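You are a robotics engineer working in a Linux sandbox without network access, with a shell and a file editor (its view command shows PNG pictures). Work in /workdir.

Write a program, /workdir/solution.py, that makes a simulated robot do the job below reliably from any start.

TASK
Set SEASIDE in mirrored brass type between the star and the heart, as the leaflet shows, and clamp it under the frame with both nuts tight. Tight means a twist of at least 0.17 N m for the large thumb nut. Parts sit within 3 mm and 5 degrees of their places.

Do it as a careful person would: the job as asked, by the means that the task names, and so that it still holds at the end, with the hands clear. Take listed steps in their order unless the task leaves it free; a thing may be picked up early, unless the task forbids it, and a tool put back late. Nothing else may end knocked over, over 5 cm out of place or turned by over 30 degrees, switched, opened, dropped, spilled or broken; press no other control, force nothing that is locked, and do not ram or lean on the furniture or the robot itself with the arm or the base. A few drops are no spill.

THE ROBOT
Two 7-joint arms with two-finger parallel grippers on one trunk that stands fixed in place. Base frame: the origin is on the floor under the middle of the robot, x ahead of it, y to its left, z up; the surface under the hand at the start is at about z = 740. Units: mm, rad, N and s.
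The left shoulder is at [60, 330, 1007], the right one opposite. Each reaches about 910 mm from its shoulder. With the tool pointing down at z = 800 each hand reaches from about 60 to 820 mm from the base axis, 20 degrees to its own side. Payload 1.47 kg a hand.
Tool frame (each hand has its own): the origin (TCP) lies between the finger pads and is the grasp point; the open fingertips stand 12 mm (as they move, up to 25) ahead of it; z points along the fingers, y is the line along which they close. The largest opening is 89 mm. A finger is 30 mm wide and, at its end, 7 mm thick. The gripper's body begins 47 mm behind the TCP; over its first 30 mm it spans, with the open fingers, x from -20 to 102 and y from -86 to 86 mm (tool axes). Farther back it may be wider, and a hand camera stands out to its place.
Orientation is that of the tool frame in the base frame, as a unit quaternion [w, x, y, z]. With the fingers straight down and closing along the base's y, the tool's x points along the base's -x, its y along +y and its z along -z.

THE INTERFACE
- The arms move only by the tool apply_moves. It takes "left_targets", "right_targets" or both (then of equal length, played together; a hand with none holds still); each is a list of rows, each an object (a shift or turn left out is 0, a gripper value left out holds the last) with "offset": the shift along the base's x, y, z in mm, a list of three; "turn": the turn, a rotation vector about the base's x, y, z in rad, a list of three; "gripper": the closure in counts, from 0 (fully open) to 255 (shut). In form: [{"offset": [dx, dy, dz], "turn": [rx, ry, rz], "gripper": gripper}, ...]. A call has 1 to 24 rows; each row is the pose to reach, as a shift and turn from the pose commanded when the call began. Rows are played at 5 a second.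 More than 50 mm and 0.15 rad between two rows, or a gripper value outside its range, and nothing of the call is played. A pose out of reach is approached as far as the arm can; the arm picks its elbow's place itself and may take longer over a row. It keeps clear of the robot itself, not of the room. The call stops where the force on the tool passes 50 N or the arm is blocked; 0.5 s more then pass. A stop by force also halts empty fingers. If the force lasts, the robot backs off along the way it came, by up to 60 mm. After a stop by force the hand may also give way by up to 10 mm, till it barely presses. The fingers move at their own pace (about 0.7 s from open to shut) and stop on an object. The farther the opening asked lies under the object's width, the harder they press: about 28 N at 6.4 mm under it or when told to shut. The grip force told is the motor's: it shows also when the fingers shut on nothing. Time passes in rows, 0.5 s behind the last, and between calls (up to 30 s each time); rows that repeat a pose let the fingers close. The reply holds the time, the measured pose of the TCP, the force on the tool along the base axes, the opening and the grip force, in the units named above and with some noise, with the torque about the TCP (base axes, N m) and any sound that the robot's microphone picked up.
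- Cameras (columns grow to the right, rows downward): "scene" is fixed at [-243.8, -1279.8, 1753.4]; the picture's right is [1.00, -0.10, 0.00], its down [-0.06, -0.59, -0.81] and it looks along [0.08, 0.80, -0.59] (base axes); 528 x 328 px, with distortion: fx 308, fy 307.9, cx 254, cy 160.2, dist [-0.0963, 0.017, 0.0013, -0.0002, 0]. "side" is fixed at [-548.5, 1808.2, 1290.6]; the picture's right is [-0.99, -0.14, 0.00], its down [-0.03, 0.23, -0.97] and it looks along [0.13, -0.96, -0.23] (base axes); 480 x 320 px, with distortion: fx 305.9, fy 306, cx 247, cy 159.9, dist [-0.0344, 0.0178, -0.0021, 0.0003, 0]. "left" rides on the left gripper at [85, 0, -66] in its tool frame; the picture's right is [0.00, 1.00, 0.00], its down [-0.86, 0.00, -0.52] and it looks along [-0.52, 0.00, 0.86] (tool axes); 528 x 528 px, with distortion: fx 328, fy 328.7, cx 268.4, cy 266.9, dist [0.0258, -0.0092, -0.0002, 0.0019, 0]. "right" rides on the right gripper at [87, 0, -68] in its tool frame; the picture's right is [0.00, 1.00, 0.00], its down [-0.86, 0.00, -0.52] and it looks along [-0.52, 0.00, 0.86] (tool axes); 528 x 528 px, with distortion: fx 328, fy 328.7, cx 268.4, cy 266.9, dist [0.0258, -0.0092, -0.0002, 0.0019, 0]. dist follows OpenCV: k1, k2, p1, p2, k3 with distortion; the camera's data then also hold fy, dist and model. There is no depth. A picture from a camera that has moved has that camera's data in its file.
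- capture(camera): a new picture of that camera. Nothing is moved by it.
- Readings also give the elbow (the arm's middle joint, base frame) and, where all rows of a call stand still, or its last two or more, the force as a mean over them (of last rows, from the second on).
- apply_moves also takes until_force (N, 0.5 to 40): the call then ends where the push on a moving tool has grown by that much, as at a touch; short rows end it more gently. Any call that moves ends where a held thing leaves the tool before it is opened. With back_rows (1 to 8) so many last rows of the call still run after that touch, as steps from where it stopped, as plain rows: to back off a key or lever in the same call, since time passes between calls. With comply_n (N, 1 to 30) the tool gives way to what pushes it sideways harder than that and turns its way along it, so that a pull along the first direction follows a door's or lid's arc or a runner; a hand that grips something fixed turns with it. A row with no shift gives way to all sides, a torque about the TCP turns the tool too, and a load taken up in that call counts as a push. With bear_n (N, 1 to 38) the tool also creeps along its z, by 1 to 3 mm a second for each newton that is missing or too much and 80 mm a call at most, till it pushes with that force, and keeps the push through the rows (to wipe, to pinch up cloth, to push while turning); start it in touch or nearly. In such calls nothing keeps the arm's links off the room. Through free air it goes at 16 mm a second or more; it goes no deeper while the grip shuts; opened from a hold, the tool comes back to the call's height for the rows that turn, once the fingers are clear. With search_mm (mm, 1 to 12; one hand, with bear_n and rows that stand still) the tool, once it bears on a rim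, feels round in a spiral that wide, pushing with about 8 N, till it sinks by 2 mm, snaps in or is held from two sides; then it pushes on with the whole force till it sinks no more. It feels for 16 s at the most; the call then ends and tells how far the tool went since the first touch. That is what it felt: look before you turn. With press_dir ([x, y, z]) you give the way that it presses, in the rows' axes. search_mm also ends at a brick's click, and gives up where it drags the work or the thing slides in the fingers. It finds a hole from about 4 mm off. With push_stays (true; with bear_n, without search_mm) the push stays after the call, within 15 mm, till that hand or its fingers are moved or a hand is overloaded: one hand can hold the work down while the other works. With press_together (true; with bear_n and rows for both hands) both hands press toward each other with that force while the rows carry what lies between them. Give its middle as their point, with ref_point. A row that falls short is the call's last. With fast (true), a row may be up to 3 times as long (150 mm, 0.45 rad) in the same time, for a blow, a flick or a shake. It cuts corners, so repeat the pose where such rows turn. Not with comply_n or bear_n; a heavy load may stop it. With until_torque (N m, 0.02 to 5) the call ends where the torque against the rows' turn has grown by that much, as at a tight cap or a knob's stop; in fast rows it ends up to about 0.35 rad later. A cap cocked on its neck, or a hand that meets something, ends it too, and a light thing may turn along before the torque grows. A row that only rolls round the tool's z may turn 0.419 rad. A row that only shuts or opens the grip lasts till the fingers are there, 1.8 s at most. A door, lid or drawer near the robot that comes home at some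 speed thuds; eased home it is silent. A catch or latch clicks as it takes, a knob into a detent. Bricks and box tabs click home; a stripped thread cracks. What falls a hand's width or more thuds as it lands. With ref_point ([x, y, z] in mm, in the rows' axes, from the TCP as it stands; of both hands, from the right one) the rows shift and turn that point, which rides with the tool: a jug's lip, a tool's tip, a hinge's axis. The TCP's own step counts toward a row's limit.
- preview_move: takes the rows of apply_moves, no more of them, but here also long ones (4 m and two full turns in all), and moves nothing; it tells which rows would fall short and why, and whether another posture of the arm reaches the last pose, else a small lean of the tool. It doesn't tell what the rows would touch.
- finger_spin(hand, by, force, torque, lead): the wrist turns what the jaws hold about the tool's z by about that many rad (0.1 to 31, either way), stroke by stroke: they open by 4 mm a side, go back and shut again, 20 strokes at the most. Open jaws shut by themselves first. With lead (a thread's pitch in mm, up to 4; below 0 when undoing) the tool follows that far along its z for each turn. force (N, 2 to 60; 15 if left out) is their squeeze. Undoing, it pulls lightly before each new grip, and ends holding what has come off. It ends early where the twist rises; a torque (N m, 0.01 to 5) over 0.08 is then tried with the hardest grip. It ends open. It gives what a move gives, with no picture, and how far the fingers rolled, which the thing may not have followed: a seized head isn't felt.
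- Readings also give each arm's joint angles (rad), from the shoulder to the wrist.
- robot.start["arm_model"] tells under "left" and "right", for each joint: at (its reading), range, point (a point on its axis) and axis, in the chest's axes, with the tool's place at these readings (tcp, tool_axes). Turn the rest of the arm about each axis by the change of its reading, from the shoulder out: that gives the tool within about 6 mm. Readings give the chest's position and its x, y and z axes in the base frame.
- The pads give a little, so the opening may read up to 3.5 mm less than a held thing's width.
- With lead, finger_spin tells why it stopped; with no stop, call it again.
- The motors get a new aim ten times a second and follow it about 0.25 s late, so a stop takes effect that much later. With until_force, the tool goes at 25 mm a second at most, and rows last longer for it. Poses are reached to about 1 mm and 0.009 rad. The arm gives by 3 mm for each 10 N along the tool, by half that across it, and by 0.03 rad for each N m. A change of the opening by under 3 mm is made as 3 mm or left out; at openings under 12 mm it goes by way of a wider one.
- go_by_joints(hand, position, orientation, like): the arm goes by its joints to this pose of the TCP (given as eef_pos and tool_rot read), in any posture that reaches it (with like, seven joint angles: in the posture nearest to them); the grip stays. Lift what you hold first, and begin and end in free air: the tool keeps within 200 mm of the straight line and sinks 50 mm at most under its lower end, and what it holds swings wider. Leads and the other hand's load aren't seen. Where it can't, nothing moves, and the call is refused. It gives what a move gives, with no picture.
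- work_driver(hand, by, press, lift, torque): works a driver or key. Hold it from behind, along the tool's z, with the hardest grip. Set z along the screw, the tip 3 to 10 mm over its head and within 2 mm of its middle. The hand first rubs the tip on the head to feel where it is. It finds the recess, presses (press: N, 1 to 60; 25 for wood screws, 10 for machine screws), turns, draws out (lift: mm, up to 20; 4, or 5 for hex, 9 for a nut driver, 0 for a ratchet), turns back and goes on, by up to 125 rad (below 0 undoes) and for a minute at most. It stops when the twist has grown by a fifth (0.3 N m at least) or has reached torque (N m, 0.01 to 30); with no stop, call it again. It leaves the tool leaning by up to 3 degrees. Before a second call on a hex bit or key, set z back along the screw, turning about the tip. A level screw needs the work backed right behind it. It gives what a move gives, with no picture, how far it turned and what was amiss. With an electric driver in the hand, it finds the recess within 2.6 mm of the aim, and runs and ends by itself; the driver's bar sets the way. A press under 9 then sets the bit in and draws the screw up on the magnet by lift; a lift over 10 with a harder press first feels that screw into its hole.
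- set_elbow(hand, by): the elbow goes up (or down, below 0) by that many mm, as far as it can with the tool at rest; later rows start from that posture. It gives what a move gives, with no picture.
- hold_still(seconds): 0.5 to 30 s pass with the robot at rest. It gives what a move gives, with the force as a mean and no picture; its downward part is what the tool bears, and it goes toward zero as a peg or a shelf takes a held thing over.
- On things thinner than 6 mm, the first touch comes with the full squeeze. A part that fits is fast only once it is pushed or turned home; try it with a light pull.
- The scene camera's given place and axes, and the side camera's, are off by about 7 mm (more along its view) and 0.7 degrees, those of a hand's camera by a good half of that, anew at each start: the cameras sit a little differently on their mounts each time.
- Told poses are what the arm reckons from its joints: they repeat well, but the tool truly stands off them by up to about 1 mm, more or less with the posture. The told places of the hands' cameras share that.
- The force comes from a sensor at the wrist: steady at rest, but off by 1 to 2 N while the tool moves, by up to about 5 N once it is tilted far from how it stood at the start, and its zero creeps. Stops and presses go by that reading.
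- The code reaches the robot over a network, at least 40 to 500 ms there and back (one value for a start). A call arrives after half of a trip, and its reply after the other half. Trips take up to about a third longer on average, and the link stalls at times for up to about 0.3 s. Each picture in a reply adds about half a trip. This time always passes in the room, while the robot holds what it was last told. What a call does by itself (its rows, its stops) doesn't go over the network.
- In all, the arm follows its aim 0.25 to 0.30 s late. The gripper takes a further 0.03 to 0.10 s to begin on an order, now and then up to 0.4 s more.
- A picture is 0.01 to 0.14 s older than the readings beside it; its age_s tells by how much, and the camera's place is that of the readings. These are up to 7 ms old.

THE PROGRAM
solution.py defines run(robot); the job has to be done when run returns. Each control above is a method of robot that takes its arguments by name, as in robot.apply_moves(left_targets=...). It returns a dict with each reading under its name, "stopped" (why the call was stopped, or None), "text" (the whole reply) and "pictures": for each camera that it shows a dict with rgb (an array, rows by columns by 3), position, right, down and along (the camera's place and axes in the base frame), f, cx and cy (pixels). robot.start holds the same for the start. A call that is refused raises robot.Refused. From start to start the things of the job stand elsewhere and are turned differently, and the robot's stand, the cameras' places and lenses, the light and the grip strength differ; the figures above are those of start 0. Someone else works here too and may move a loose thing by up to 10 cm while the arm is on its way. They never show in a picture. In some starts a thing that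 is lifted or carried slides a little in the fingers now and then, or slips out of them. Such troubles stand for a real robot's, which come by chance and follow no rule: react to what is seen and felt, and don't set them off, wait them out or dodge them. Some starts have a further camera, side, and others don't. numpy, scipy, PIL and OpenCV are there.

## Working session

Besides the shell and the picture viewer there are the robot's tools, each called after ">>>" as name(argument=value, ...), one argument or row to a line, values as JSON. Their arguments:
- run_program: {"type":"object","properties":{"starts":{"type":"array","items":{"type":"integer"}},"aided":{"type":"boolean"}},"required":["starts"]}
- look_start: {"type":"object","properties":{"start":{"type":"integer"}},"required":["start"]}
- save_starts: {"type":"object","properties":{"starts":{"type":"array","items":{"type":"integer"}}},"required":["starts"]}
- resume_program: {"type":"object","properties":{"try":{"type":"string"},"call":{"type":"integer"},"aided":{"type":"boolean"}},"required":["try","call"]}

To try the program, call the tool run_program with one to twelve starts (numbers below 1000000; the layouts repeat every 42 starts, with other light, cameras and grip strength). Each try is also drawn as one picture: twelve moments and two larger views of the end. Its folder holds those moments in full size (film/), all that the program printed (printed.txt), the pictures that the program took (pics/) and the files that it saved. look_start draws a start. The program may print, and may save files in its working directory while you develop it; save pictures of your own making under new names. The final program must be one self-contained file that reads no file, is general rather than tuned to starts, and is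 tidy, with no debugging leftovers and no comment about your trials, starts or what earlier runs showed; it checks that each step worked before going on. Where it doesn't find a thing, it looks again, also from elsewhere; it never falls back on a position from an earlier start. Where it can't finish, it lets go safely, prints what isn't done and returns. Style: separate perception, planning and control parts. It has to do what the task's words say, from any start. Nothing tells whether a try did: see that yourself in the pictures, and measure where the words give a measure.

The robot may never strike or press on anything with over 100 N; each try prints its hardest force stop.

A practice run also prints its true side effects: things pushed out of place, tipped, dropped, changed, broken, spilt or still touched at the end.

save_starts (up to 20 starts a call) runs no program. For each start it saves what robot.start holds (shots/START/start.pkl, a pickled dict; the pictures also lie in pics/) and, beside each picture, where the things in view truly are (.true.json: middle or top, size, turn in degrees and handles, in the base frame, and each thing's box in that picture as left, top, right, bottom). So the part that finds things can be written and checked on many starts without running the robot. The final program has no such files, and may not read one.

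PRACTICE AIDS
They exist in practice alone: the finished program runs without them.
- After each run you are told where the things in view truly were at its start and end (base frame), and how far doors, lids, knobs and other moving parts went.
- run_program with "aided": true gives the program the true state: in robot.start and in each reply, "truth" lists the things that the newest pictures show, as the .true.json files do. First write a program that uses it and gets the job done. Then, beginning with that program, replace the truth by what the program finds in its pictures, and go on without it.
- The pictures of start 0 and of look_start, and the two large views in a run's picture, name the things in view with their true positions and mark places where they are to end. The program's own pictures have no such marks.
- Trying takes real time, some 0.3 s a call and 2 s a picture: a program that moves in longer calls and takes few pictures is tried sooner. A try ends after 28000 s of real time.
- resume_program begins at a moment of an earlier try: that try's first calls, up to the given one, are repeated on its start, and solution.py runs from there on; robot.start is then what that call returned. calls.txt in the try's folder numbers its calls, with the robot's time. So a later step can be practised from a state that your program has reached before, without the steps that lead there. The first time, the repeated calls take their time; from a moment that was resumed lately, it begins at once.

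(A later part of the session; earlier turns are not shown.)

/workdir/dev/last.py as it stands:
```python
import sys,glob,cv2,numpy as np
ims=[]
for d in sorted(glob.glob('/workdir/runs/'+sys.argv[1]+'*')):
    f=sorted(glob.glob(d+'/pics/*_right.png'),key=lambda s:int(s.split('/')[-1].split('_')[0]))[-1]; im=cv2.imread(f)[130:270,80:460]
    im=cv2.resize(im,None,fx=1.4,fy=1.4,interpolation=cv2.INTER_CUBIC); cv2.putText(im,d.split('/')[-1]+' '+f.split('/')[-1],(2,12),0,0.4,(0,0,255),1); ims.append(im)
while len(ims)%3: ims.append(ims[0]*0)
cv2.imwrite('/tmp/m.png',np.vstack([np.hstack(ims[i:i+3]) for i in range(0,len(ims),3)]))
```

>>> run_program(
  starts=[625,627],
)

```text
start 625: the program ran to its end; ended at 1070 s after 502 calls; force stops 0; side effects: none; picture: runs/063_start625/film.png
truly, at the start (base frame, mm): type holder middle [581.0, -108.0, 760.0], turned -153.0 degrees; star type middle [612.0, 118.0, 760.0], turned -90.0 degrees; letter s type middle [684.0, 178.0, 760.0], turned 90.0 degrees; letter e type middle [540.0, 298.0, 760.0], turned -82.0 degrees; letter a type middle [540.0, 118.0, 760.0], turned -90.0 degrees; letter s type middle [602.0, 248.0, 760.0], turned 113.0 degrees; letter i type middle [540.0, 238.0, 760.0], turned -96.0 degrees; letter d type middle [684.0, 238.0, 760.0], turned 90.0 degrees; letter e type middle [612.0, 178.0, 760.0], turned -180.0 degrees; heart type middle [540.0, 178.0, 760.0], turned -85.0 degrees; clamp frame middle [652.0, -408.0, 759.0], turned -94.0 degrees; large thumb nut middle [558.0, -330.0, 758.0], turned -94.0 degrees; large thumb nut middle [542.0, -395.0, 758.0], turned -37.0 degrees; clamp board middle [597.0, -404.0, 748.0], turned -94.0 degrees; type board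 middle [610.0, 220.0, 744.0], turned -90.0 degrees; letter t type middle [612.0, 298.0, 760.0], turned 85.0 degrees
truly, at the end (base frame, mm): type holder middle [400.0, -6.0, 760.0], turned -91.0 degrees; star type middle [399.0, -91.0, 766.0], turned -91.0 degrees; letter s type middle [399.0, -6.0, 766.0], turned 90.0 degrees; letter e type middle [400.0, 57.0, 766.0], turned -91.0 degrees; letter a type middle [399.0, -27.0, 766.0], turned -91.0 degrees; letter s type middle [399.0, -69.0, 766.0], turned 89.0 degrees; letter i type middle [400.0, 15.0, 766.0], turned -91.0 degrees; letter d type middle [400.0, 36.0, 766.0], turned -91.0 degrees; letter e type middle [399.0, -48.0, 766.0], turned -90.0 degrees; heart type middle [401.0, 78.0, 766.0], turned -91.0 degrees; clamp frame middle [400.0, -6.0, 763.0], turned -91.0 degrees; large thumb nut middle [399.0, -118.0, 777.0], turned -127.0 degrees; large thumb nut middle [401.0, 106.0, 777.0], turned -65.0 degrees; eyelet tin middle [515.0, -625.0, 755.0], turned -84.0 degrees; red tape gun middle [399.0, -728.0, 769.0], turned 0.0 degrees; clamp board middle [597.0, -404.0, 748.0], turned -94.0 degrees
Trying again to set type 4 (I), because the left hand missed its grip.
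Trying again to set type 8 (S), because a part slipped out of the left hand.
Trying again to set type 9 (star), because a part slipped out of the left hand.
Trying again to set type 9 (star), because a part slipped out of the left hand.
SEASIDE is set and clamped.

start 627: the program ran to its end; ended at 821 s after 488 calls; force stops 0; side effects: none; picture: runs/063_start627/film.png
truly, at the start (base frame, mm): type holder middle [595.0, 27.0, 760.0], turned -4.0 degrees; star type middle [612.0, 218.0, 760.0], turned -90.0 degrees; letter s type middle [684.0, 278.0, 760.0], turned 90.0 degrees; letter e type middle [540.0, 398.0, 760.0], turned -82.0 degrees; letter a type middle [540.0, 218.0, 760.0], turned -90.0 degrees; letter s type middle [612.0, 338.0, 760.0], turned 0.0 degrees; letter i type middle [540.0, 338.0, 760.0], turned -96.0 degrees; letter d type middle [684.0, 338.0, 760.0], turned 90.0 degrees; letter e type middle [612.0, 278.0, 760.0], turned 180.0 degrees; heart type middle [540.0, 278.0, 760.0], turned -85.0 degrees; clamp frame middle [671.0, -289.0, 759.0], turned -89.0 degrees; large thumb nut middle [586.0, -232.0, 758.0], turned -124.0 degrees; large thumb nut middle [574.0, -280.0, 758.0], turned -37.0 degrees; letter t type middle [612.0, 398.0, 760.0], turned 85.0 degrees; type board middle [610.0, 320.0, 744.0], turned -90.0 degrees; letter r type middle [684.0, 398.0, 760.0], turned -90.0 degrees
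truly, at the end (base frame, mm): type holder middle [400.0, 6.0, 760.0], turned 88.0 degrees; star type middle [403.0, 90.0, 766.0], turned 88.0 degrees; letter s type middle [403.0, 69.0, 766.0], turned 88.0 degrees; letter e type middle [402.0, 48.0, 766.0], turned 88.0 degrees; letter a type middle [401.0, 26.0, 766.0], turned 88.0 degrees; letter s type middle [400.0, 6.0, 766.0], turned 88.0 degrees; letter i type middle [400.0, -15.0, 766.0], turned -92.0 degrees; letter d type middle [399.0, -36.0, 766.0], turned 88.0 degrees; letter e type middle [398.0, -57.0, 766.0], turned 88.0 degrees; heart type middle [397.0, -78.0, 766.0], turned 88.0 degrees; clamp frame middle [401.0, 6.0, 763.0], turned -92.0 degrees; large thumb nut middle [405.0, 118.0, 777.0], turned -155.0 degrees; large thumb nut middle [396.0, -106.0, 777.0], turned -64.0 degrees; red tape gun middle [399.0, -628.0, 769.0], turned 0.0 degrees; eyelet tin middle [515.0, -525.0, 755.0], turned -84.0 degrees; letter t type middle [612.0, 398.0, 760.0], turned 85.0 degrees
truly, parts that move: brown carton left wall turns from 90 (shut) to 0 (open) degrees: 2 at the start, 2 to 2 on the way, 2 at the end
SEASIDE is set and clamped.
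```

>>> run_program(
  starts=[636,637,638,639,640,641,642,643,644,645,646,647],
)

```text
start 636: the program ran to its end; ended at 951 s after 474 calls; force stops 0; side effects: none; picture: runs/064_start636/film.png
truly, at the start (base frame, mm): type holder middle [708.0, -34.0, 760.0], turned -27.0 degrees; star type middle [712.0, 168.0, 760.0], turned -90.0 degrees; letter s type middle [788.0, 242.0, 760.0], turned 1.0 degrees; letter e type middle [640.0, 348.0, 760.0], turned -82.0 degrees; letter a type middle [640.0, 168.0, 760.0], turned -90.0 degrees; letter s type middle [712.0, 288.0, 760.0], turned 0.0 degrees; letter i type middle [640.0, 288.0, 760.0], turned -96.0 degrees; letter d type middle [784.0, 288.0, 760.0], turned 90.0 degrees; letter e type middle [725.0, 237.0, 760.0], turned 74.0 degrees; heart type middle [640.0, 228.0, 760.0], turned -85.0 degrees; clamp frame middle [749.0, -366.0, 759.0], turned -89.0 degrees; large thumb nut middle [648.0, -298.0, 758.0], turned -89.0 degrees; large thumb nut middle [645.0, -345.0, 758.0], turned -1.0 degrees
truly, at the end (base frame, mm): type holder middle [400.0, -5.0, 760.0], turned -90.0 degrees; star type middle [400.0, -90.0, 766.0], turned -90.0 degrees; letter s type middle [400.0, -68.0, 766.0], turned 90.0 degrees; letter e type middle [401.0, 58.0, 766.0], turned -90.0 degrees; letter s type middle [400.0, -5.0, 766.0], turned -90.0 degrees; letter i type middle [400.0, 16.0, 766.0], turned -90.0 degrees; letter e type middle [400.0, -47.0, 766.0], turned -90.0 degrees; heart type middle [401.0, 79.0, 766.0], turned -90.0 degrees; clamp frame middle [400.0, -6.0, 763.0], turned -90.0 degrees; red tape gun middle [499.0, -677.0, 769.0], turned 0.0 degrees; eyelet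 tin middle [615.0, -575.0, 755.0], turned -84.0 degrees; clamp board middle [694.0, -367.0, 748.0], turned -89.0 degrees; brown carton left bottom flap middle [388.0, -850.0, 750.0], turned to 0.0 degrees (shut 90.0, open 0.0)
truly, parts that move: brown carton left bottom flap turns from 90 (shut) to 0 (open) degrees: 0 at the start, 0 to 0 on the way, 0 at the end
Trying again to set type 7 (E), because a part slipped out of the left hand.
Trying again to set type 9 (star), because a part slipped out of the left hand.
SEASIDE is set and clamped.

start 637: the program ran to its end; ended at 759 s after 437 calls; force stops 0; side effects: none; picture: runs/064_start637/film.png
truly, at the start (base frame, mm): type holder middle [664.0, -27.0, 760.0], turned 50.0 degrees; star type middle [662.0, 168.0, 760.0], turned -90.0 degrees; letter s type middle [734.0, 228.0, 760.0], turned 90.0 degrees; letter e type middle [590.0, 348.0, 760.0], turned -82.0 degrees; letter a type middle [590.0, 168.0, 760.0], turned -90.0 degrees; letter s type middle [662.0, 288.0, 760.0], turned 0.0 degrees; letter i type middle [590.0, 288.0, 760.0], turned -96.0 degrees; letter d type middle [734.0, 288.0, 760.0], turned 90.0 degrees; letter e type middle [681.0, 224.0, 760.0], turned -176.0 degrees; heart type middle [602.0, 243.0, 760.0], turned 39.0 degrees; clamp frame middle [708.0, -384.0, 759.0], turned -96.0 degrees; large thumb nut middle [617.0, -304.0, 758.0], turned -96.0 degrees; large thumb nut middle [608.0, -383.0, 758.0], turned -96.0 degrees; letter t type middle [662.0, 348.0, 760.0], turned 85.0 degrees; type board middle [660.0, 270.0, 744.0], turned -90.0 degrees; letter r type middle [734.0, 348.0, 760.0], turned -90.0 degrees
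truly, at the end (base frame, mm): type holder middle [400.0, -4.0, 760.0], turned 90.0 degrees; star type middle [400.0, 80.0, 766.0], turned 90.0 degrees; letter s type middle [400.0, -4.0, 766.0], turned 90.0 degrees; letter e type middle [400.0, 38.0, 766.0], turned 90.0 degrees; letter a type middle [400.0, 17.0, 766.0], turned 90.0 degrees; letter s type middle [400.0, 59.0, 766.0], turned -90.0 degrees; letter i type middle [400.0, -25.0, 766.0], turned -91.0 degrees; letter d type middle [400.0, -46.0, 766.0], turned 90.0 degrees; letter e type middle [400.0, -67.0, 766.0], turned 90.0 degrees; heart type middle [400.0, -88.0, 766.0], turned 90.0 degrees; clamp frame middle [400.0, -4.0, 763.0], turned -90.0 degrees; red tape gun middle [449.0, -677.0, 769.0], turned 0.0 degrees; eyelet tin middle [565.0, -575.0, 755.0], turned -84.0 degrees; clamp board middle [654.0, -378.0, 748.0], turned -96.0 degrees; letter t type middle [662.0, 348.0, 760.0], turned 85.0 degrees; brown carton left bottom flap middle [338.0, -850.0, 750.0], turned to 0.0 degrees (shut 90.0, open 0.0)
truly, parts that move: brown carton left bottom flap turns from 90 (shut) to 0 (open) degrees: 0 at the start, 0 to 0 on the way, 0 at the end
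Trying again to set type 5 (S), because the left hand missed its grip.
SEASIDE is set and clamped.

start 638: the program ran to its end; ended at 771 s after 445 calls; force stops 0; side effects: none; picture: runs/064_start638/film.png
truly, at the start (base frame, mm): type holder middle [740.0, 73.0, 760.0], turned 49.0 degrees; star type middle [712.0, 268.0, 760.0], turned -90.0 degrees; letter s type middle [784.0, 328.0, 760.0], turned 90.0 degrees; letter e type middle [640.0, 448.0, 760.0], turned -82.0 degrees; letter a type middle [640.0, 268.0, 760.0], turned -90.0 degrees; letter s type middle [712.0, 388.0, 760.0], turned 0.0 degrees; letter i type middle [640.0, 388.0, 760.0], turned -96.0 degrees; letter d type middle [784.0, 388.0, 760.0], turned 90.0 degrees; letter e type middle [712.0, 328.0, 760.0], turned 180.0 degrees; heart type middle [656.0, 331.0, 760.0], turned 114.0 degrees; clamp frame middle [749.0, -271.0, 759.0], turned -84.0 degrees; large thumb nut middle [663.0, -225.0, 758.0], turned 57.0 degrees; large thumb nut middle [650.0, -290.0, 758.0], turned -84.0 degrees; clamp board middle [694.0, -276.0, 748.0], turned -84.0 degrees
truly, at the end (base frame, mm): type holder middle [401.0, 9.0, 760.0], turned 90.0 degrees; star type middle [401.0, 93.0, 766.0], turned 90.0 degrees; letter s type middle [401.0, 72.0, 766.0], turned 90.0 degrees; letter e type middle [401.0, 51.0, 766.0], turned 90.0 degrees; letter a type middle [401.0, 30.0, 766.0], turned 90.0 degrees; letter s type middle [401.0, 9.0, 766.0], turned -90.0 degrees; letter i type middle [401.0, -12.0, 766.0], turned -90.0 degrees; letter d type middle [401.0, -33.0, 766.0], turned 90.0 degrees; letter e type middle [401.0, -54.0, 766.0], turned 90.0 degrees; heart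 type middle [401.0, -76.0, 766.0], turned 90.0 degrees; clamp frame middle [401.0, 9.0, 763.0], turned -90.0 degrees; large thumb nut middle [401.0, 121.0, 777.0], turned 31.0 degrees; large thumb nut middle [401.0, -103.0, 777.0], turned -110.0 degrees; red tape gun middle [499.0, -578.0, 769.0], turned 0.0 degrees; eyelet tin middle [615.0, -475.0, 755.0], turned -84.0 degrees; brown carton left bottom flap middle [388.0, -750.0, 750.0], turned to 0.0 degrees (shut 90.0, open 0.0)
truly, parts that move: brown carton left bottom flap turns from 90 (shut) to 0 (open) degrees: 0 at the start, 0 to 0 on the way, 0 at the end
SEASIDE is set and clamped.

start 639: the program ran to its end; ended at 726 s after 418 calls; force stops 0; side effects: none; picture: runs/064_start639/film.png
truly, at the start (base frame, mm): type holder middle [663.0, 8.0, 760.0], turned 133.0 degrees; star type middle [662.0, 218.0, 760.0], turned -90.0 degrees; letter s type middle [734.0, 278.0, 760.0], turned 90.0 degrees; letter e type middle [590.0, 398.0, 760.0], turned -82.0 degrees; letter a type middle [590.0, 218.0, 760.0], turned -90.0 degrees; letter s type middle [662.0, 338.0, 760.0], turned 0.0 degrees; letter i type middle [602.0, 323.0, 760.0], turned -176.0 degrees; letter d type middle [724.0, 335.0, 760.0], turned -145.0 degrees; letter e type middle [662.0, 278.0, 760.0], turned 180.0 degrees; heart type middle [590.0, 278.0, 760.0], turned -85.0 degrees; clamp frame middle [692.0, -273.0, 759.0], turned -90.0 degrees; large thumb nut middle [592.0, -203.0, 758.0], turned -90.0 degrees; large thumb nut middle [592.0, -283.0, 758.0], turned -90.0 degrees; type board middle [660.0, 320.0, 744.0], turned -90.0 degrees
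truly, at the end (base frame, mm): type holder middle [399.0, 5.0, 760.0], turned 93.0 degrees; star type middle [395.0, 90.0, 766.0], turned 93.0 degrees; letter s type middle [399.0, 6.0, 766.0], turned 93.0 degrees; letter e type middle [397.0, 47.0, 766.0], turned 93.0 degrees; letter a type middle [398.0, 27.0, 766.0], turned 93.0 degrees; letter s type middle [396.0, 68.0, 766.0], turned -87.0 degrees; letter i type middle [401.0, -15.0, 766.0], turned -87.0 degrees; letter d type middle [402.0, -37.0, 766.0], turned 93.0 degrees; letter e type middle [403.0, -57.0, 766.0], turned 93.0 degrees; heart type middle [404.0, -79.0, 766.0], turned 93.0 degrees; clamp frame middle [400.0, 5.0, 763.0], turned -87.0 degrees; large thumb nut middle [393.0, 117.0, 777.0], turned -117.0 degrees; red tape gun middle [449.0, -628.0, 769.0], turned 0.0 degrees; eyelet tin middle [565.0, -525.0, 755.0], turned -84.0 degrees; letter t type middle [662.0, 398.0, 760.0], turned 85.0 degrees; brown carton left bottom flap middle [338.0, -800.0, 750.0], turned to 0.0 degrees (shut 90.0, open 0.0)
truly, parts that move: brown carton left bottom flap turns from 90 (shut) to 0 (open) degrees: 0 at the start, 0 to 0 on the way, 0 at the end
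SEASIDE is set and clamped.

start 640: the program ran to its end; ended at 742 s after 437 calls; force stops 0; side effects: none; picture: runs/064_start640/film.png
truly, at the start (base frame, mm): type holder middle [557.0, -39.0, 760.0], turned -77.0 degrees; star type middle [593.0, 184.0, 760.0], turned 85.0 degrees; letter s type middle [684.0, 228.0, 760.0], turned 90.0 degrees; letter e type middle [540.0, 348.0, 760.0], turned -82.0 degrees; letter a type middle [540.0, 168.0, 760.0], turned -90.0 degrees; letter s type middle [612.0, 288.0, 760.0], turned 0.0 degrees; letter i type middle [540.0, 288.0, 760.0], turned -96.0 degrees; letter d type middle [677.0, 304.0, 760.0], turned 135.0 degrees; letter e type middle [612.0, 228.0, 760.0], turned 180.0 degrees; heart type middle [540.0, 228.0, 760.0], turned -85.0 degrees; clamp frame middle [665.0, -330.0, 759.0], turned -90.0 degrees; large thumb nut middle [547.0, -257.0, 758.0], turned -53.0 degrees; large thumb nut middle [565.0, -340.0, 758.0], turned -90.0 degrees; letter t type middle [612.0, 348.0, 760.0], turned 85.0 degrees; type board middle [610.0, 270.0, 744.0], turned -90.0 degrees; letter r type middle [684.0, 348.0, 760.0], turned -90.0 degrees
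truly, at the end (base frame, mm): type holder middle [401.0, -7.0, 760.0], turned -90.0 degrees; star type middle [401.0, -91.0, 766.0], turned -90.0 degrees; letter s type middle [402.0, -7.0, 766.0], turned 90.0 degrees; letter e type middle [402.0, 56.0, 766.0], turned -91.0 degrees; letter a type middle [401.0, -28.0, 766.0], turned -90.0 degrees; letter s type middle [401.0, -70.0, 766.0], turned 90.0 degrees; letter i type middle [402.0, 14.0, 766.0], turned -91.0 degrees; letter d type middle [402.0, 35.0, 766.0], turned -91.0 degrees; letter e type middle [401.0, -49.0, 766.0], turned -91.0 degrees; heart type middle [402.0, 77.0, 766.0], turned -91.0 degrees; clamp frame middle [402.0, -7.0, 763.0], turned -90.0 degrees; large thumb nut middle [401.0, -119.0, 777.0], turned -80.0 degrees; eyelet tin middle [515.0, -575.0, 755.0], turned -84.0 degrees; red tape gun middle [399.0, -678.0, 769.0], turned 0.0 degrees; letter t type middle [612.0, 348.0, 760.0], turned 85.0 degrees; clamp board middle [610.0, -330.0, 748.0], turned -90.0 degrees
Trying again to set type 1 (heart), because a part slipped out of the left hand.
SEASIDE is set and clamped.

start 641: the program ran to its end; ended at 769 s after 437 calls; force stops 0; side effects: none; picture: runs/064_start641/film.png
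truly, at the start (base frame, mm): type holder middle [606.0, -118.0, 760.0], turned 29.0 degrees; star type middle [630.0, 115.0, 760.0], turned -82.0 degrees; letter s type middle [704.0, 172.0, 760.0], turned 76.0 degrees; letter e type middle [540.0, 298.0, 760.0], turned -82.0 degrees; letter a type middle [540.0, 118.0, 760.0], turned -90.0 degrees; letter s type middle [631.0, 244.0, 760.0], turned 110.0 degrees; letter i type middle [540.0, 238.0, 760.0], turned -96.0 degrees; letter d type middle [684.0, 238.0, 760.0], turned 90.0 degrees; letter e type middle [612.0, 178.0, 760.0], turned -180.0 degrees; heart type middle [540.0, 178.0, 760.0], turned -85.0 degrees; clamp frame middle [647.0, -374.0, 759.0], turned -90.0 degrees; large thumb nut middle [548.0, -303.0, 758.0], turned -90.0 degrees; large thumb nut middle [557.0, -377.0, 758.0], turned -138.0 degrees; type board middle [610.0, 220.0, 744.0], turned -90.0 degrees; letter t type middle [612.0, 298.0, 760.0], turned 85.0 degrees; letter f type middle [684.0, 118.0, 760.0], turned -90.0 degrees
truly, at the end (base frame, mm): type holder middle [400.0, -6.0, 760.0], turned 90.0 degrees; star type middle [400.0, 78.0, 766.0], turned 90.0 degrees; letter s type middle [400.0, -6.0, 766.0], turned 90.0 degrees; letter e type middle [400.0, -69.0, 766.0], turned 90.0 degrees; letter a type middle [399.0, 15.0, 766.0], turned 90.0 degrees; letter s type middle [400.0, 57.0, 766.0], turned 90.0 degrees; letter i type middle [400.0, -27.0, 766.0], turned -90.0 degrees; letter d type middle [400.0, -48.0, 766.0], turned 90.0 degrees; letter e type middle [400.0, 36.0, 766.0], turned 90.0 degrees; heart type middle [400.0, -90.0, 766.0], turned 90.0 degrees; clamp frame middle [400.0, -6.0, 763.0], turned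 -90.0 degrees; eyelet tin middle [515.0, -625.0, 755.0], turned -84.0 degrees; red tape gun middle [399.0, -728.0, 769.0], turned 0.0 degrees; clamp board middle [592.0, -373.0, 748.0], turned -90.0 degrees; letter t type middle [612.0, 298.0, 760.0], turned 85.0 degrees; type board middle [610.0, 220.0, 744.0], turned -90.0 degrees
Trying again to set type 2 (E), because the left hand missed its grip.
SEASIDE is set and clamped.

start 642: the program ran to its end; ended at 874 s after 449 calls; force stops 0; side effects: none; picture: runs/064_start642/film.png
truly, at the start (base frame, mm): type holder middle [716.0, 81.0, 760.0], turned 102.0 degrees; star type middle [707.0, 273.0, 760.0], turned -93.0 degrees; letter s type middle [782.0, 329.0, 760.0], turned 87.0 degrees; letter e type middle [644.0, 457.0, 760.0], turned -85.0 degrees; letter a type middle [635.0, 277.0, 760.0], turned -93.0 degrees; letter s type middle [724.0, 383.0, 760.0], turned -156.0 degrees; letter i type middle [641.0, 397.0, 760.0], turned -99.0 degrees; letter d type middle [785.0, 389.0, 760.0], turned 87.0 degrees; letter e type middle [724.0, 338.0, 760.0], turned -54.0 degrees; heart type middle [656.0, 326.0, 760.0], turned -76.0 degrees; clamp frame middle [753.0, -232.0, 759.0], turned -86.0 degrees; large thumb nut middle [648.0, -169.0, 758.0], turned -86.0 degrees; large thumb nut middle [654.0, -249.0, 758.0], turned -86.0 degrees; type board middle [710.0, 375.0, 744.0], turned -93.0 degrees; letter t type middle [716.0, 453.0, 760.0], turned 82.0 degrees; letter f type middle [779.0, 270.0, 760.0], turned -93.0 degrees
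truly, at the end (base frame, mm): type holder middle [399.0, 5.0, 760.0], turned 90.0 degrees; star type middle [399.0, 89.0, 766.0], turned 90.0 degrees; letter s type middle [399.0, 68.0, 766.0], turned 90.0 degrees; letter e type middle [400.0, -58.0, 766.0], turned 91.0 degrees; letter a type middle [399.0, 27.0, 766.0], turned 90.0 degrees; letter s type middle [400.0, 6.0, 766.0], turned -90.0 degrees; letter i type middle [400.0, -16.0, 766.0], turned -90.0 degrees; letter d type middle [400.0, -37.0, 766.0], turned 90.0 degrees; letter e type middle [399.0, 47.0, 766.0], turned 90.0 degrees; heart type middle [400.0, -79.0, 766.0], turned 90.0 degrees; clamp frame middle [400.0, 5.0, 763.0], turned -90.0 degrees; large thumb nut middle [399.0, 117.0, 777.0], turned -111.0 degrees; large thumb nut middle [400.0, -107.0, 777.0], turned -108.0 degrees; red tape gun middle [499.0, -578.0, 769.0], turned 0.0 degrees; eyelet tin middle [615.0, -475.0, 755.0], turned -84.0 degrees; brown carton left bottom flap middle [388.0, -750.0, 750.0], turned to 0.0 degrees (shut 90.0, open 0.0)
truly, parts that move: brown carton left bottom flap turns from 90 (shut) to 0 (open) degrees: 0 at the start, 0 to 0 on the way, 0 at the end; brown carton left wall turns from 90 (shut) to 0 (open) degrees: 2 at the start, 2 to 2 on the way, 2 at the end; brown carton front bottom flap turns from 90 (shut) to 0 (open) degrees: 0 at the start, 0 to 0 on the way, 0 at the end
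SEASIDE is set and clamped.

start 643: the program ran to its end; ended at 807 s after 437 calls; force stops 0; side effects: none; picture: runs/064_start643/film.png
truly, at the start (base frame, mm): type holder middle [557.0, -104.0, 760.0], turned -5.0 degrees; star type middle [612.0, 118.0, 760.0], turned -90.0 degrees; letter s type middle [684.0, 178.0, 760.0], turned 90.0 degrees; letter e type middle [540.0, 298.0, 760.0], turned -82.0 degrees; letter a type middle [540.0, 118.0, 760.0], turned -90.0 degrees; letter s type middle [612.0, 238.0, 760.0], turned 0.0 degrees; letter i type middle [540.0, 238.0, 760.0], turned -96.0 degrees; letter d type middle [684.0, 238.0, 760.0], turned 90.0 degrees; letter e type middle [612.0, 178.0, 760.0], turned -180.0 degrees; heart type middle [540.0, 178.0, 760.0], turned -85.0 degrees; clamp frame middle [658.0, -374.0, 759.0], turned -86.0 degrees; large thumb nut middle [554.0, -310.0, 758.0], turned -86.0 degrees; large thumb nut middle [559.0, -390.0, 758.0], turned -86.0 degrees; letter t type middle [612.0, 298.0, 760.0], turned 85.0 degrees; type board middle [610.0, 220.0, 744.0], turned -90.0 degrees; clamp board middle [603.0, -377.0, 748.0], turned -86.0 degrees
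truly, at the end (base frame, mm): type holder middle [400.0, -2.0, 760.0], turned 90.0 degrees; star type middle [400.0, 83.0, 766.0], turned 90.0 degrees; letter s type middle [400.0, -2.0, 766.0], turned 90.0 degrees; letter e type middle [400.0, 40.0, 766.0], turned 90.0 degrees; letter a type middle [400.0, 19.0, 766.0], turned 90.0 degrees; letter s type middle [400.0, 61.0, 766.0], turned -90.0 degrees; letter i type middle [400.0, -22.0, 766.0], turned -90.0 degrees; letter d type middle [399.0, -43.0, 766.0], turned 90.0 degrees; letter e type middle [400.0, -65.0, 766.0], turned 90.0 degrees; heart type middle [400.0, -86.0, 766.0], turned 90.0 degrees; clamp frame middle [400.0, -2.0, 763.0], turned -90.0 degrees; large thumb nut middle [400.0, 110.0, 777.0], turned -117.0 degrees; large thumb nut middle [399.0, -114.0, 777.0], turned -114.0 degrees; eyelet tin middle [515.0, -625.0, 755.0], turned -84.0 degrees; red tape gun middle [399.0, -728.0, 769.0], turned 0.0 degrees; clamp board middle [603.0, -377.0, 748.0], turned -86.0 degrees
SEASIDE is set and clamped.

start 644: the program ran to its end; ended at 741 s after 438 calls; force stops 0; side effects: none; picture: runs/064_start644/film.png
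truly, at the start (base frame, mm): type holder middle [607.0, 9.0, 760.0], turned -18.0 degrees; star type middle [662.0, 168.0, 760.0], turned -90.0 degrees; letter s type middle [730.0, 247.0, 760.0], turned -86.0 degrees; letter e type middle [590.0, 348.0, 760.0], turned -82.0 degrees; letter a type middle [590.0, 168.0, 760.0], turned -90.0 degrees; letter s type middle [662.0, 288.0, 760.0], turned 0.0 degrees; letter i type middle [590.0, 288.0, 760.0], turned -96.0 degrees; letter d type middle [734.0, 288.0, 760.0], turned 90.0 degrees; letter e type middle [662.0, 228.0, 760.0], turned -180.0 degrees; heart type middle [601.0, 239.0, 760.0], turned 56.0 degrees; clamp frame middle [719.0, -316.0, 756.0], turned -77.0 degrees; large thumb nut middle [598.0, -255.0, 758.0], turned -61.0 degrees; large thumb nut middle [599.0, -325.0, 758.0], turned -99.0 degrees; type board middle [660.0, 270.0, 744.0], turned -90.0 degrees; letter t type middle [662.0, 348.0, 760.0], turned 85.0 degrees
truly, at the end (base frame, mm): type holder middle [401.0, -5.0, 760.0], turned -90.0 degrees; star type middle [401.0, -89.0, 766.0], turned -90.0 degrees; letter s type middle [401.0, -5.0, 766.0], turned -90.0 degrees; letter e type middle [402.0, 58.0, 766.0], turned -90.0 degrees; letter a type middle [401.0, -26.0, 766.0], turned -90.0 degrees; letter s type middle [401.0, -68.0, 766.0], turned -90.0 degrees; letter i type middle [402.0, 16.0, 766.0], turned -90.0 degrees; letter d type middle [401.0, 37.0, 766.0], turned -90.0 degrees; letter e type middle [401.0, -47.0, 766.0], turned -90.0 degrees; heart type middle [402.0, 79.0, 766.0], turned -90.0 degrees; clamp frame middle [401.0, -5.0, 763.0], turned -90.0 degrees; red tape gun middle [449.0, -677.0, 769.0],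 turned 0.0 degrees; eyelet tin middle [565.0, -575.0, 755.0], turned -84.0 degrees; letter t type middle [662.0, 348.0, 760.0], turned 85.0 degrees; clamp board middle [645.0, -321.0, 748.0], turned -99.0 degrees; brown carton left bottom flap middle [338.0, -850.0, 750.0], turned to 0.0 degrees (shut 90.0, open 0.0)
truly, parts that move: brown carton left bottom flap turns from 90 (shut) to 0 (open) degrees: 0 at the start, 0 to 0 on the way, 0 at the end
Trying again to set type 2 (E), because a part slipped out of the left hand.
SEASIDE is set and clamped.

start 645: the program ran to its end; ended at 1172 s after 601 calls; force stops 0; side effects: none; picture: runs/064_start645/film.png
truly, at the start (base frame, mm): type holder middle [713.0, -123.0, 760.0], turned -68.0 degrees; star type middle [712.0, 68.0, 760.0], turned -90.0 degrees; letter s type middle [777.0, 116.0, 760.0], turned -12.0 degrees; letter e type middle [640.0, 248.0, 760.0], turned -82.0 degrees; letter a type middle [640.0, 68.0, 760.0], turned -90.0 degrees; letter s type middle [712.0, 188.0, 760.0], turned 0.0 degrees; letter i type middle [640.0, 188.0, 760.0], turned -96.0 degrees; letter d type middle [768.0, 189.0, 760.0], turned -125.0 degrees; letter e type middle [715.0, 110.0, 760.0], turned -42.0 degrees; heart type middle [640.0, 128.0, 760.0], turned -85.0 degrees; clamp frame middle [768.0, -445.0, 759.0], turned -90.0 degrees; large thumb nut middle [668.0, -374.0, 758.0], turned -90.0 degrees; large thumb nut middle [659.0, -419.0, 758.0], turned -5.0 degrees; type board middle [710.0, 170.0, 744.0], turned -90.0 degrees; letter t type middle [712.0, 248.0, 760.0], turned 85.0 degrees
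truly, at the end (base frame, mm): type holder middle [401.0, -5.0, 760.0], turned -91.0 degrees; star type middle [401.0, -89.0, 766.0], turned -90.0 degrees; letter s type middle [401.0, -68.0, 766.0], turned 90.0 degrees; letter e type middle [402.0, 58.0, 766.0], turned -91.0 degrees; letter a type middle [401.0, -26.0, 766.0], turned -90.0 degrees; letter s type middle [401.0, -5.0, 766.0], turned 90.0 degrees; letter i type middle [402.0, 16.0, 766.0], turned -90.0 degrees; letter d type middle [401.0, 37.0, 766.0], turned -90.0 degrees; letter e type middle [401.0, -47.0, 766.0], turned -90.0 degrees; heart type middle [402.0, 79.0, 766.0], turned -91.0 degrees; clamp frame middle [402.0, -4.0, 763.0], turned -91.0 degrees; large thumb nut middle [402.0, 107.0, 777.0], turned -33.0 degrees; eyelet tin middle [615.0, -675.0, 755.0], turned -84.0 degrees; red tape gun middle [499.0, -777.0, 769.0], turned 0.0 degrees; clamp board middle [713.0, -444.0, 748.0], turned -90.0 degrees
Trying again to set type 1 (heart), because the left hand missed its grip.
Trying again to set type 8 (S), because the type does not go into its pocket.
Trying again to lay the frame, because the part does not stay in one place.
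SEASIDE is set and clamped.

start 646: the program ran to its end; ended at 835 s after 463 calls; force stops 0; side effects: none; picture: runs/064_start646/film.png
truly, at the start (base frame, mm): type holder middle [680.0, -128.0, 760.0], turned 4.0 degrees; star type middle [713.0, 53.0, 760.0], turned -107.0 degrees; letter s type middle [784.0, 128.0, 760.0], turned 90.0 degrees; letter e type middle [640.0, 248.0, 760.0], turned -82.0 degrees; letter a type middle [640.0, 68.0, 760.0], turned -90.0 degrees; letter s type middle [698.0, 187.0, 760.0], turned -180.0 degrees; letter i type middle [640.0, 188.0, 760.0], turned -96.0 degrees; letter d type middle [784.0, 188.0, 760.0], turned 90.0 degrees; letter e type middle [698.0, 146.0, 760.0], turned 3.0 degrees; heart type middle [640.0, 128.0, 760.0], turned -85.0 degrees; clamp frame middle [764.0, -465.0, 759.0], turned -94.0 degrees; large thumb nut middle [668.0, -388.0, 758.0], turned -94.0 degrees; large thumb nut middle [663.0, -468.0, 758.0], turned -94.0 degrees; letter t type middle [712.0, 248.0, 760.0], turned 85.0 degrees; type board middle [710.0, 170.0, 744.0], turned -90.0 degrees; letter r type middle [784.0, 248.0, 760.0], turned -90.0 degrees
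truly, at the end (base frame, mm): type holder middle [400.0, -5.0, 760.0], turned 89.0 degrees; star type middle [401.0, 80.0, 766.0], turned 89.0 degrees; letter s type middle [401.0, 58.0, 766.0], turned 89.0 degrees; letter e type middle [399.0, -68.0, 766.0], turned 89.0 degrees; letter a type middle [400.0, 16.0, 766.0], turned 89.0 degrees; letter s type middle [400.0, -5.0, 766.0], turned -91.0 degrees; letter i type middle [400.0, -26.0, 766.0], turned -91.0 degrees; letter d type middle [400.0, -47.0, 766.0], turned 89.0 degrees; letter e type middle [401.0, 37.0, 766.0], turned 89.0 degrees; heart type middle [399.0, -89.0, 766.0], turned 89.0 degrees; clamp frame middle [401.0, -5.0, 763.0], turned -91.0 degrees; eyelet tin middle [615.0, -675.0, 755.0], turned -84.0 degrees; red tape gun middle [499.0, -777.0, 769.0], turned 0.0 degrees; clamp board middle [709.0, -461.0, 748.0], turned -94.0 degrees
truly, parts that move: brown carton left top flap turns from 90 (shut) to 0 (open) degrees: 0 at the start, 0 to 0 on the way, 0 at the end
SEASIDE is set and clamped.

start 647: the program ran to its end; ended at 945 s after 549 calls; force stops 0; side effects: none; picture: runs/064_start647/film.png
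truly, at the start (base frame, mm): type holder middle [623.0, 19.0, 760.0], turned 161.0 degrees; star type middle [662.0, 218.0, 760.0], turned -90.0 degrees; letter s type middle [715.0, 276.0, 760.0], turned -4.0 degrees; letter e type middle [590.0, 398.0, 760.0], turned -82.0 degrees; letter a type middle [590.0, 218.0, 760.0], turned -90.0 degrees; letter s type middle [678.0, 348.0, 760.0], turned -99.0 degrees; letter i type middle [590.0, 338.0, 760.0], turned -96.0 degrees; letter d type middle [734.0, 338.0, 760.0], turned 90.0 degrees; letter e type middle [662.0, 278.0, 760.0], turned 180.0 degrees; heart type middle [590.0, 278.0, 760.0], turned -85.0 degrees; clamp frame middle [717.0, -301.0, 759.0], turned -93.0 degrees; large thumb nut middle [620.0, -227.0, 758.0], turned -93.0 degrees; large thumb nut middle [617.0, -307.0, 758.0], turned -93.0 degrees; clamp board middle [662.0, -299.0, 748.0], turned -93.0 degrees
truly, at the end (base frame, mm): type holder middle [399.0, 2.0, 760.0], turned 93.0 degrees; star type middle [394.0, 87.0, 766.0], turned 94.0 degrees; letter s type middle [396.0, 65.0, 766.0], turned -86.0 degrees; letter e type middle [397.0, 45.0, 766.0], turned 93.0 degrees; letter a type middle [398.0, 24.0, 766.0], turned 93.0 degrees; letter s type middle [399.0, 3.0, 766.0], turned -86.0 degrees; letter i type middle [401.0, -19.0, 766.0], turned -87.0 degrees; letter d type middle [402.0, -39.0, 766.0], turned 93.0 degrees; letter e type middle [403.0, -61.0, 766.0], turned 93.0 degrees; heart type middle [405.0, -82.0, 766.0], turned 93.0 degrees; clamp frame middle [400.0, 3.0, 763.0], turned -87.0 degrees; red tape gun middle [449.0, -628.0, 769.0], turned 0.0 degrees; eyelet tin middle [565.0, -525.0, 755.0], turned -84.0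 degrees; letter t type middle [662.0, 398.0, 760.0], turned 85.0 degrees; brown carton left bottom flap middle [338.0, -800.0, 750.0], turned to 0.0 degrees (shut 90.0, open 0.0); brown carton left wall middle [425.0, -800.0, 750.0], turned to 2.0 degrees (shut 90.0, open 0.0)
truly, parts that move: brown carton left bottom flap turns from 90 (shut) to 0 (open) degrees: 0 at the start, 0 to 0 on the way, 0 at the end; brown carton left wall turns from 90 (shut) to 0 (open) degrees: 2 at the start, 2 to 2 on the way, 2 at the end
Trying again to set type 1 (heart), because a part slipped out of the left hand.
Trying again to set type 6 (A), because a part slipped out of the left hand.
Trying again to set type 8 (S), because a part slipped out of the left hand.
Trying again to set type 9 (star), because a part slipped out of the left hand.
SEASIDE is set and clamped.
```

```bash
cd /workdir && cp solution.py /tmp/final_064.py && rm -rf /tmp/src_064 && cp -r dev/src /tmp/src_064; python3 dev/last.py 064; cat runs/064_start645/calls.txt | cut -c1-150 | sed -n '1,5p'; ls runs/064_start645/pics | wc -l
```

```text
1 2.5 s go_by_joints
2 5.3 s go_by_joints
3 6.6 s hold_still
4 6.9 s capture
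5 8.4 s go_by_joints
168
```

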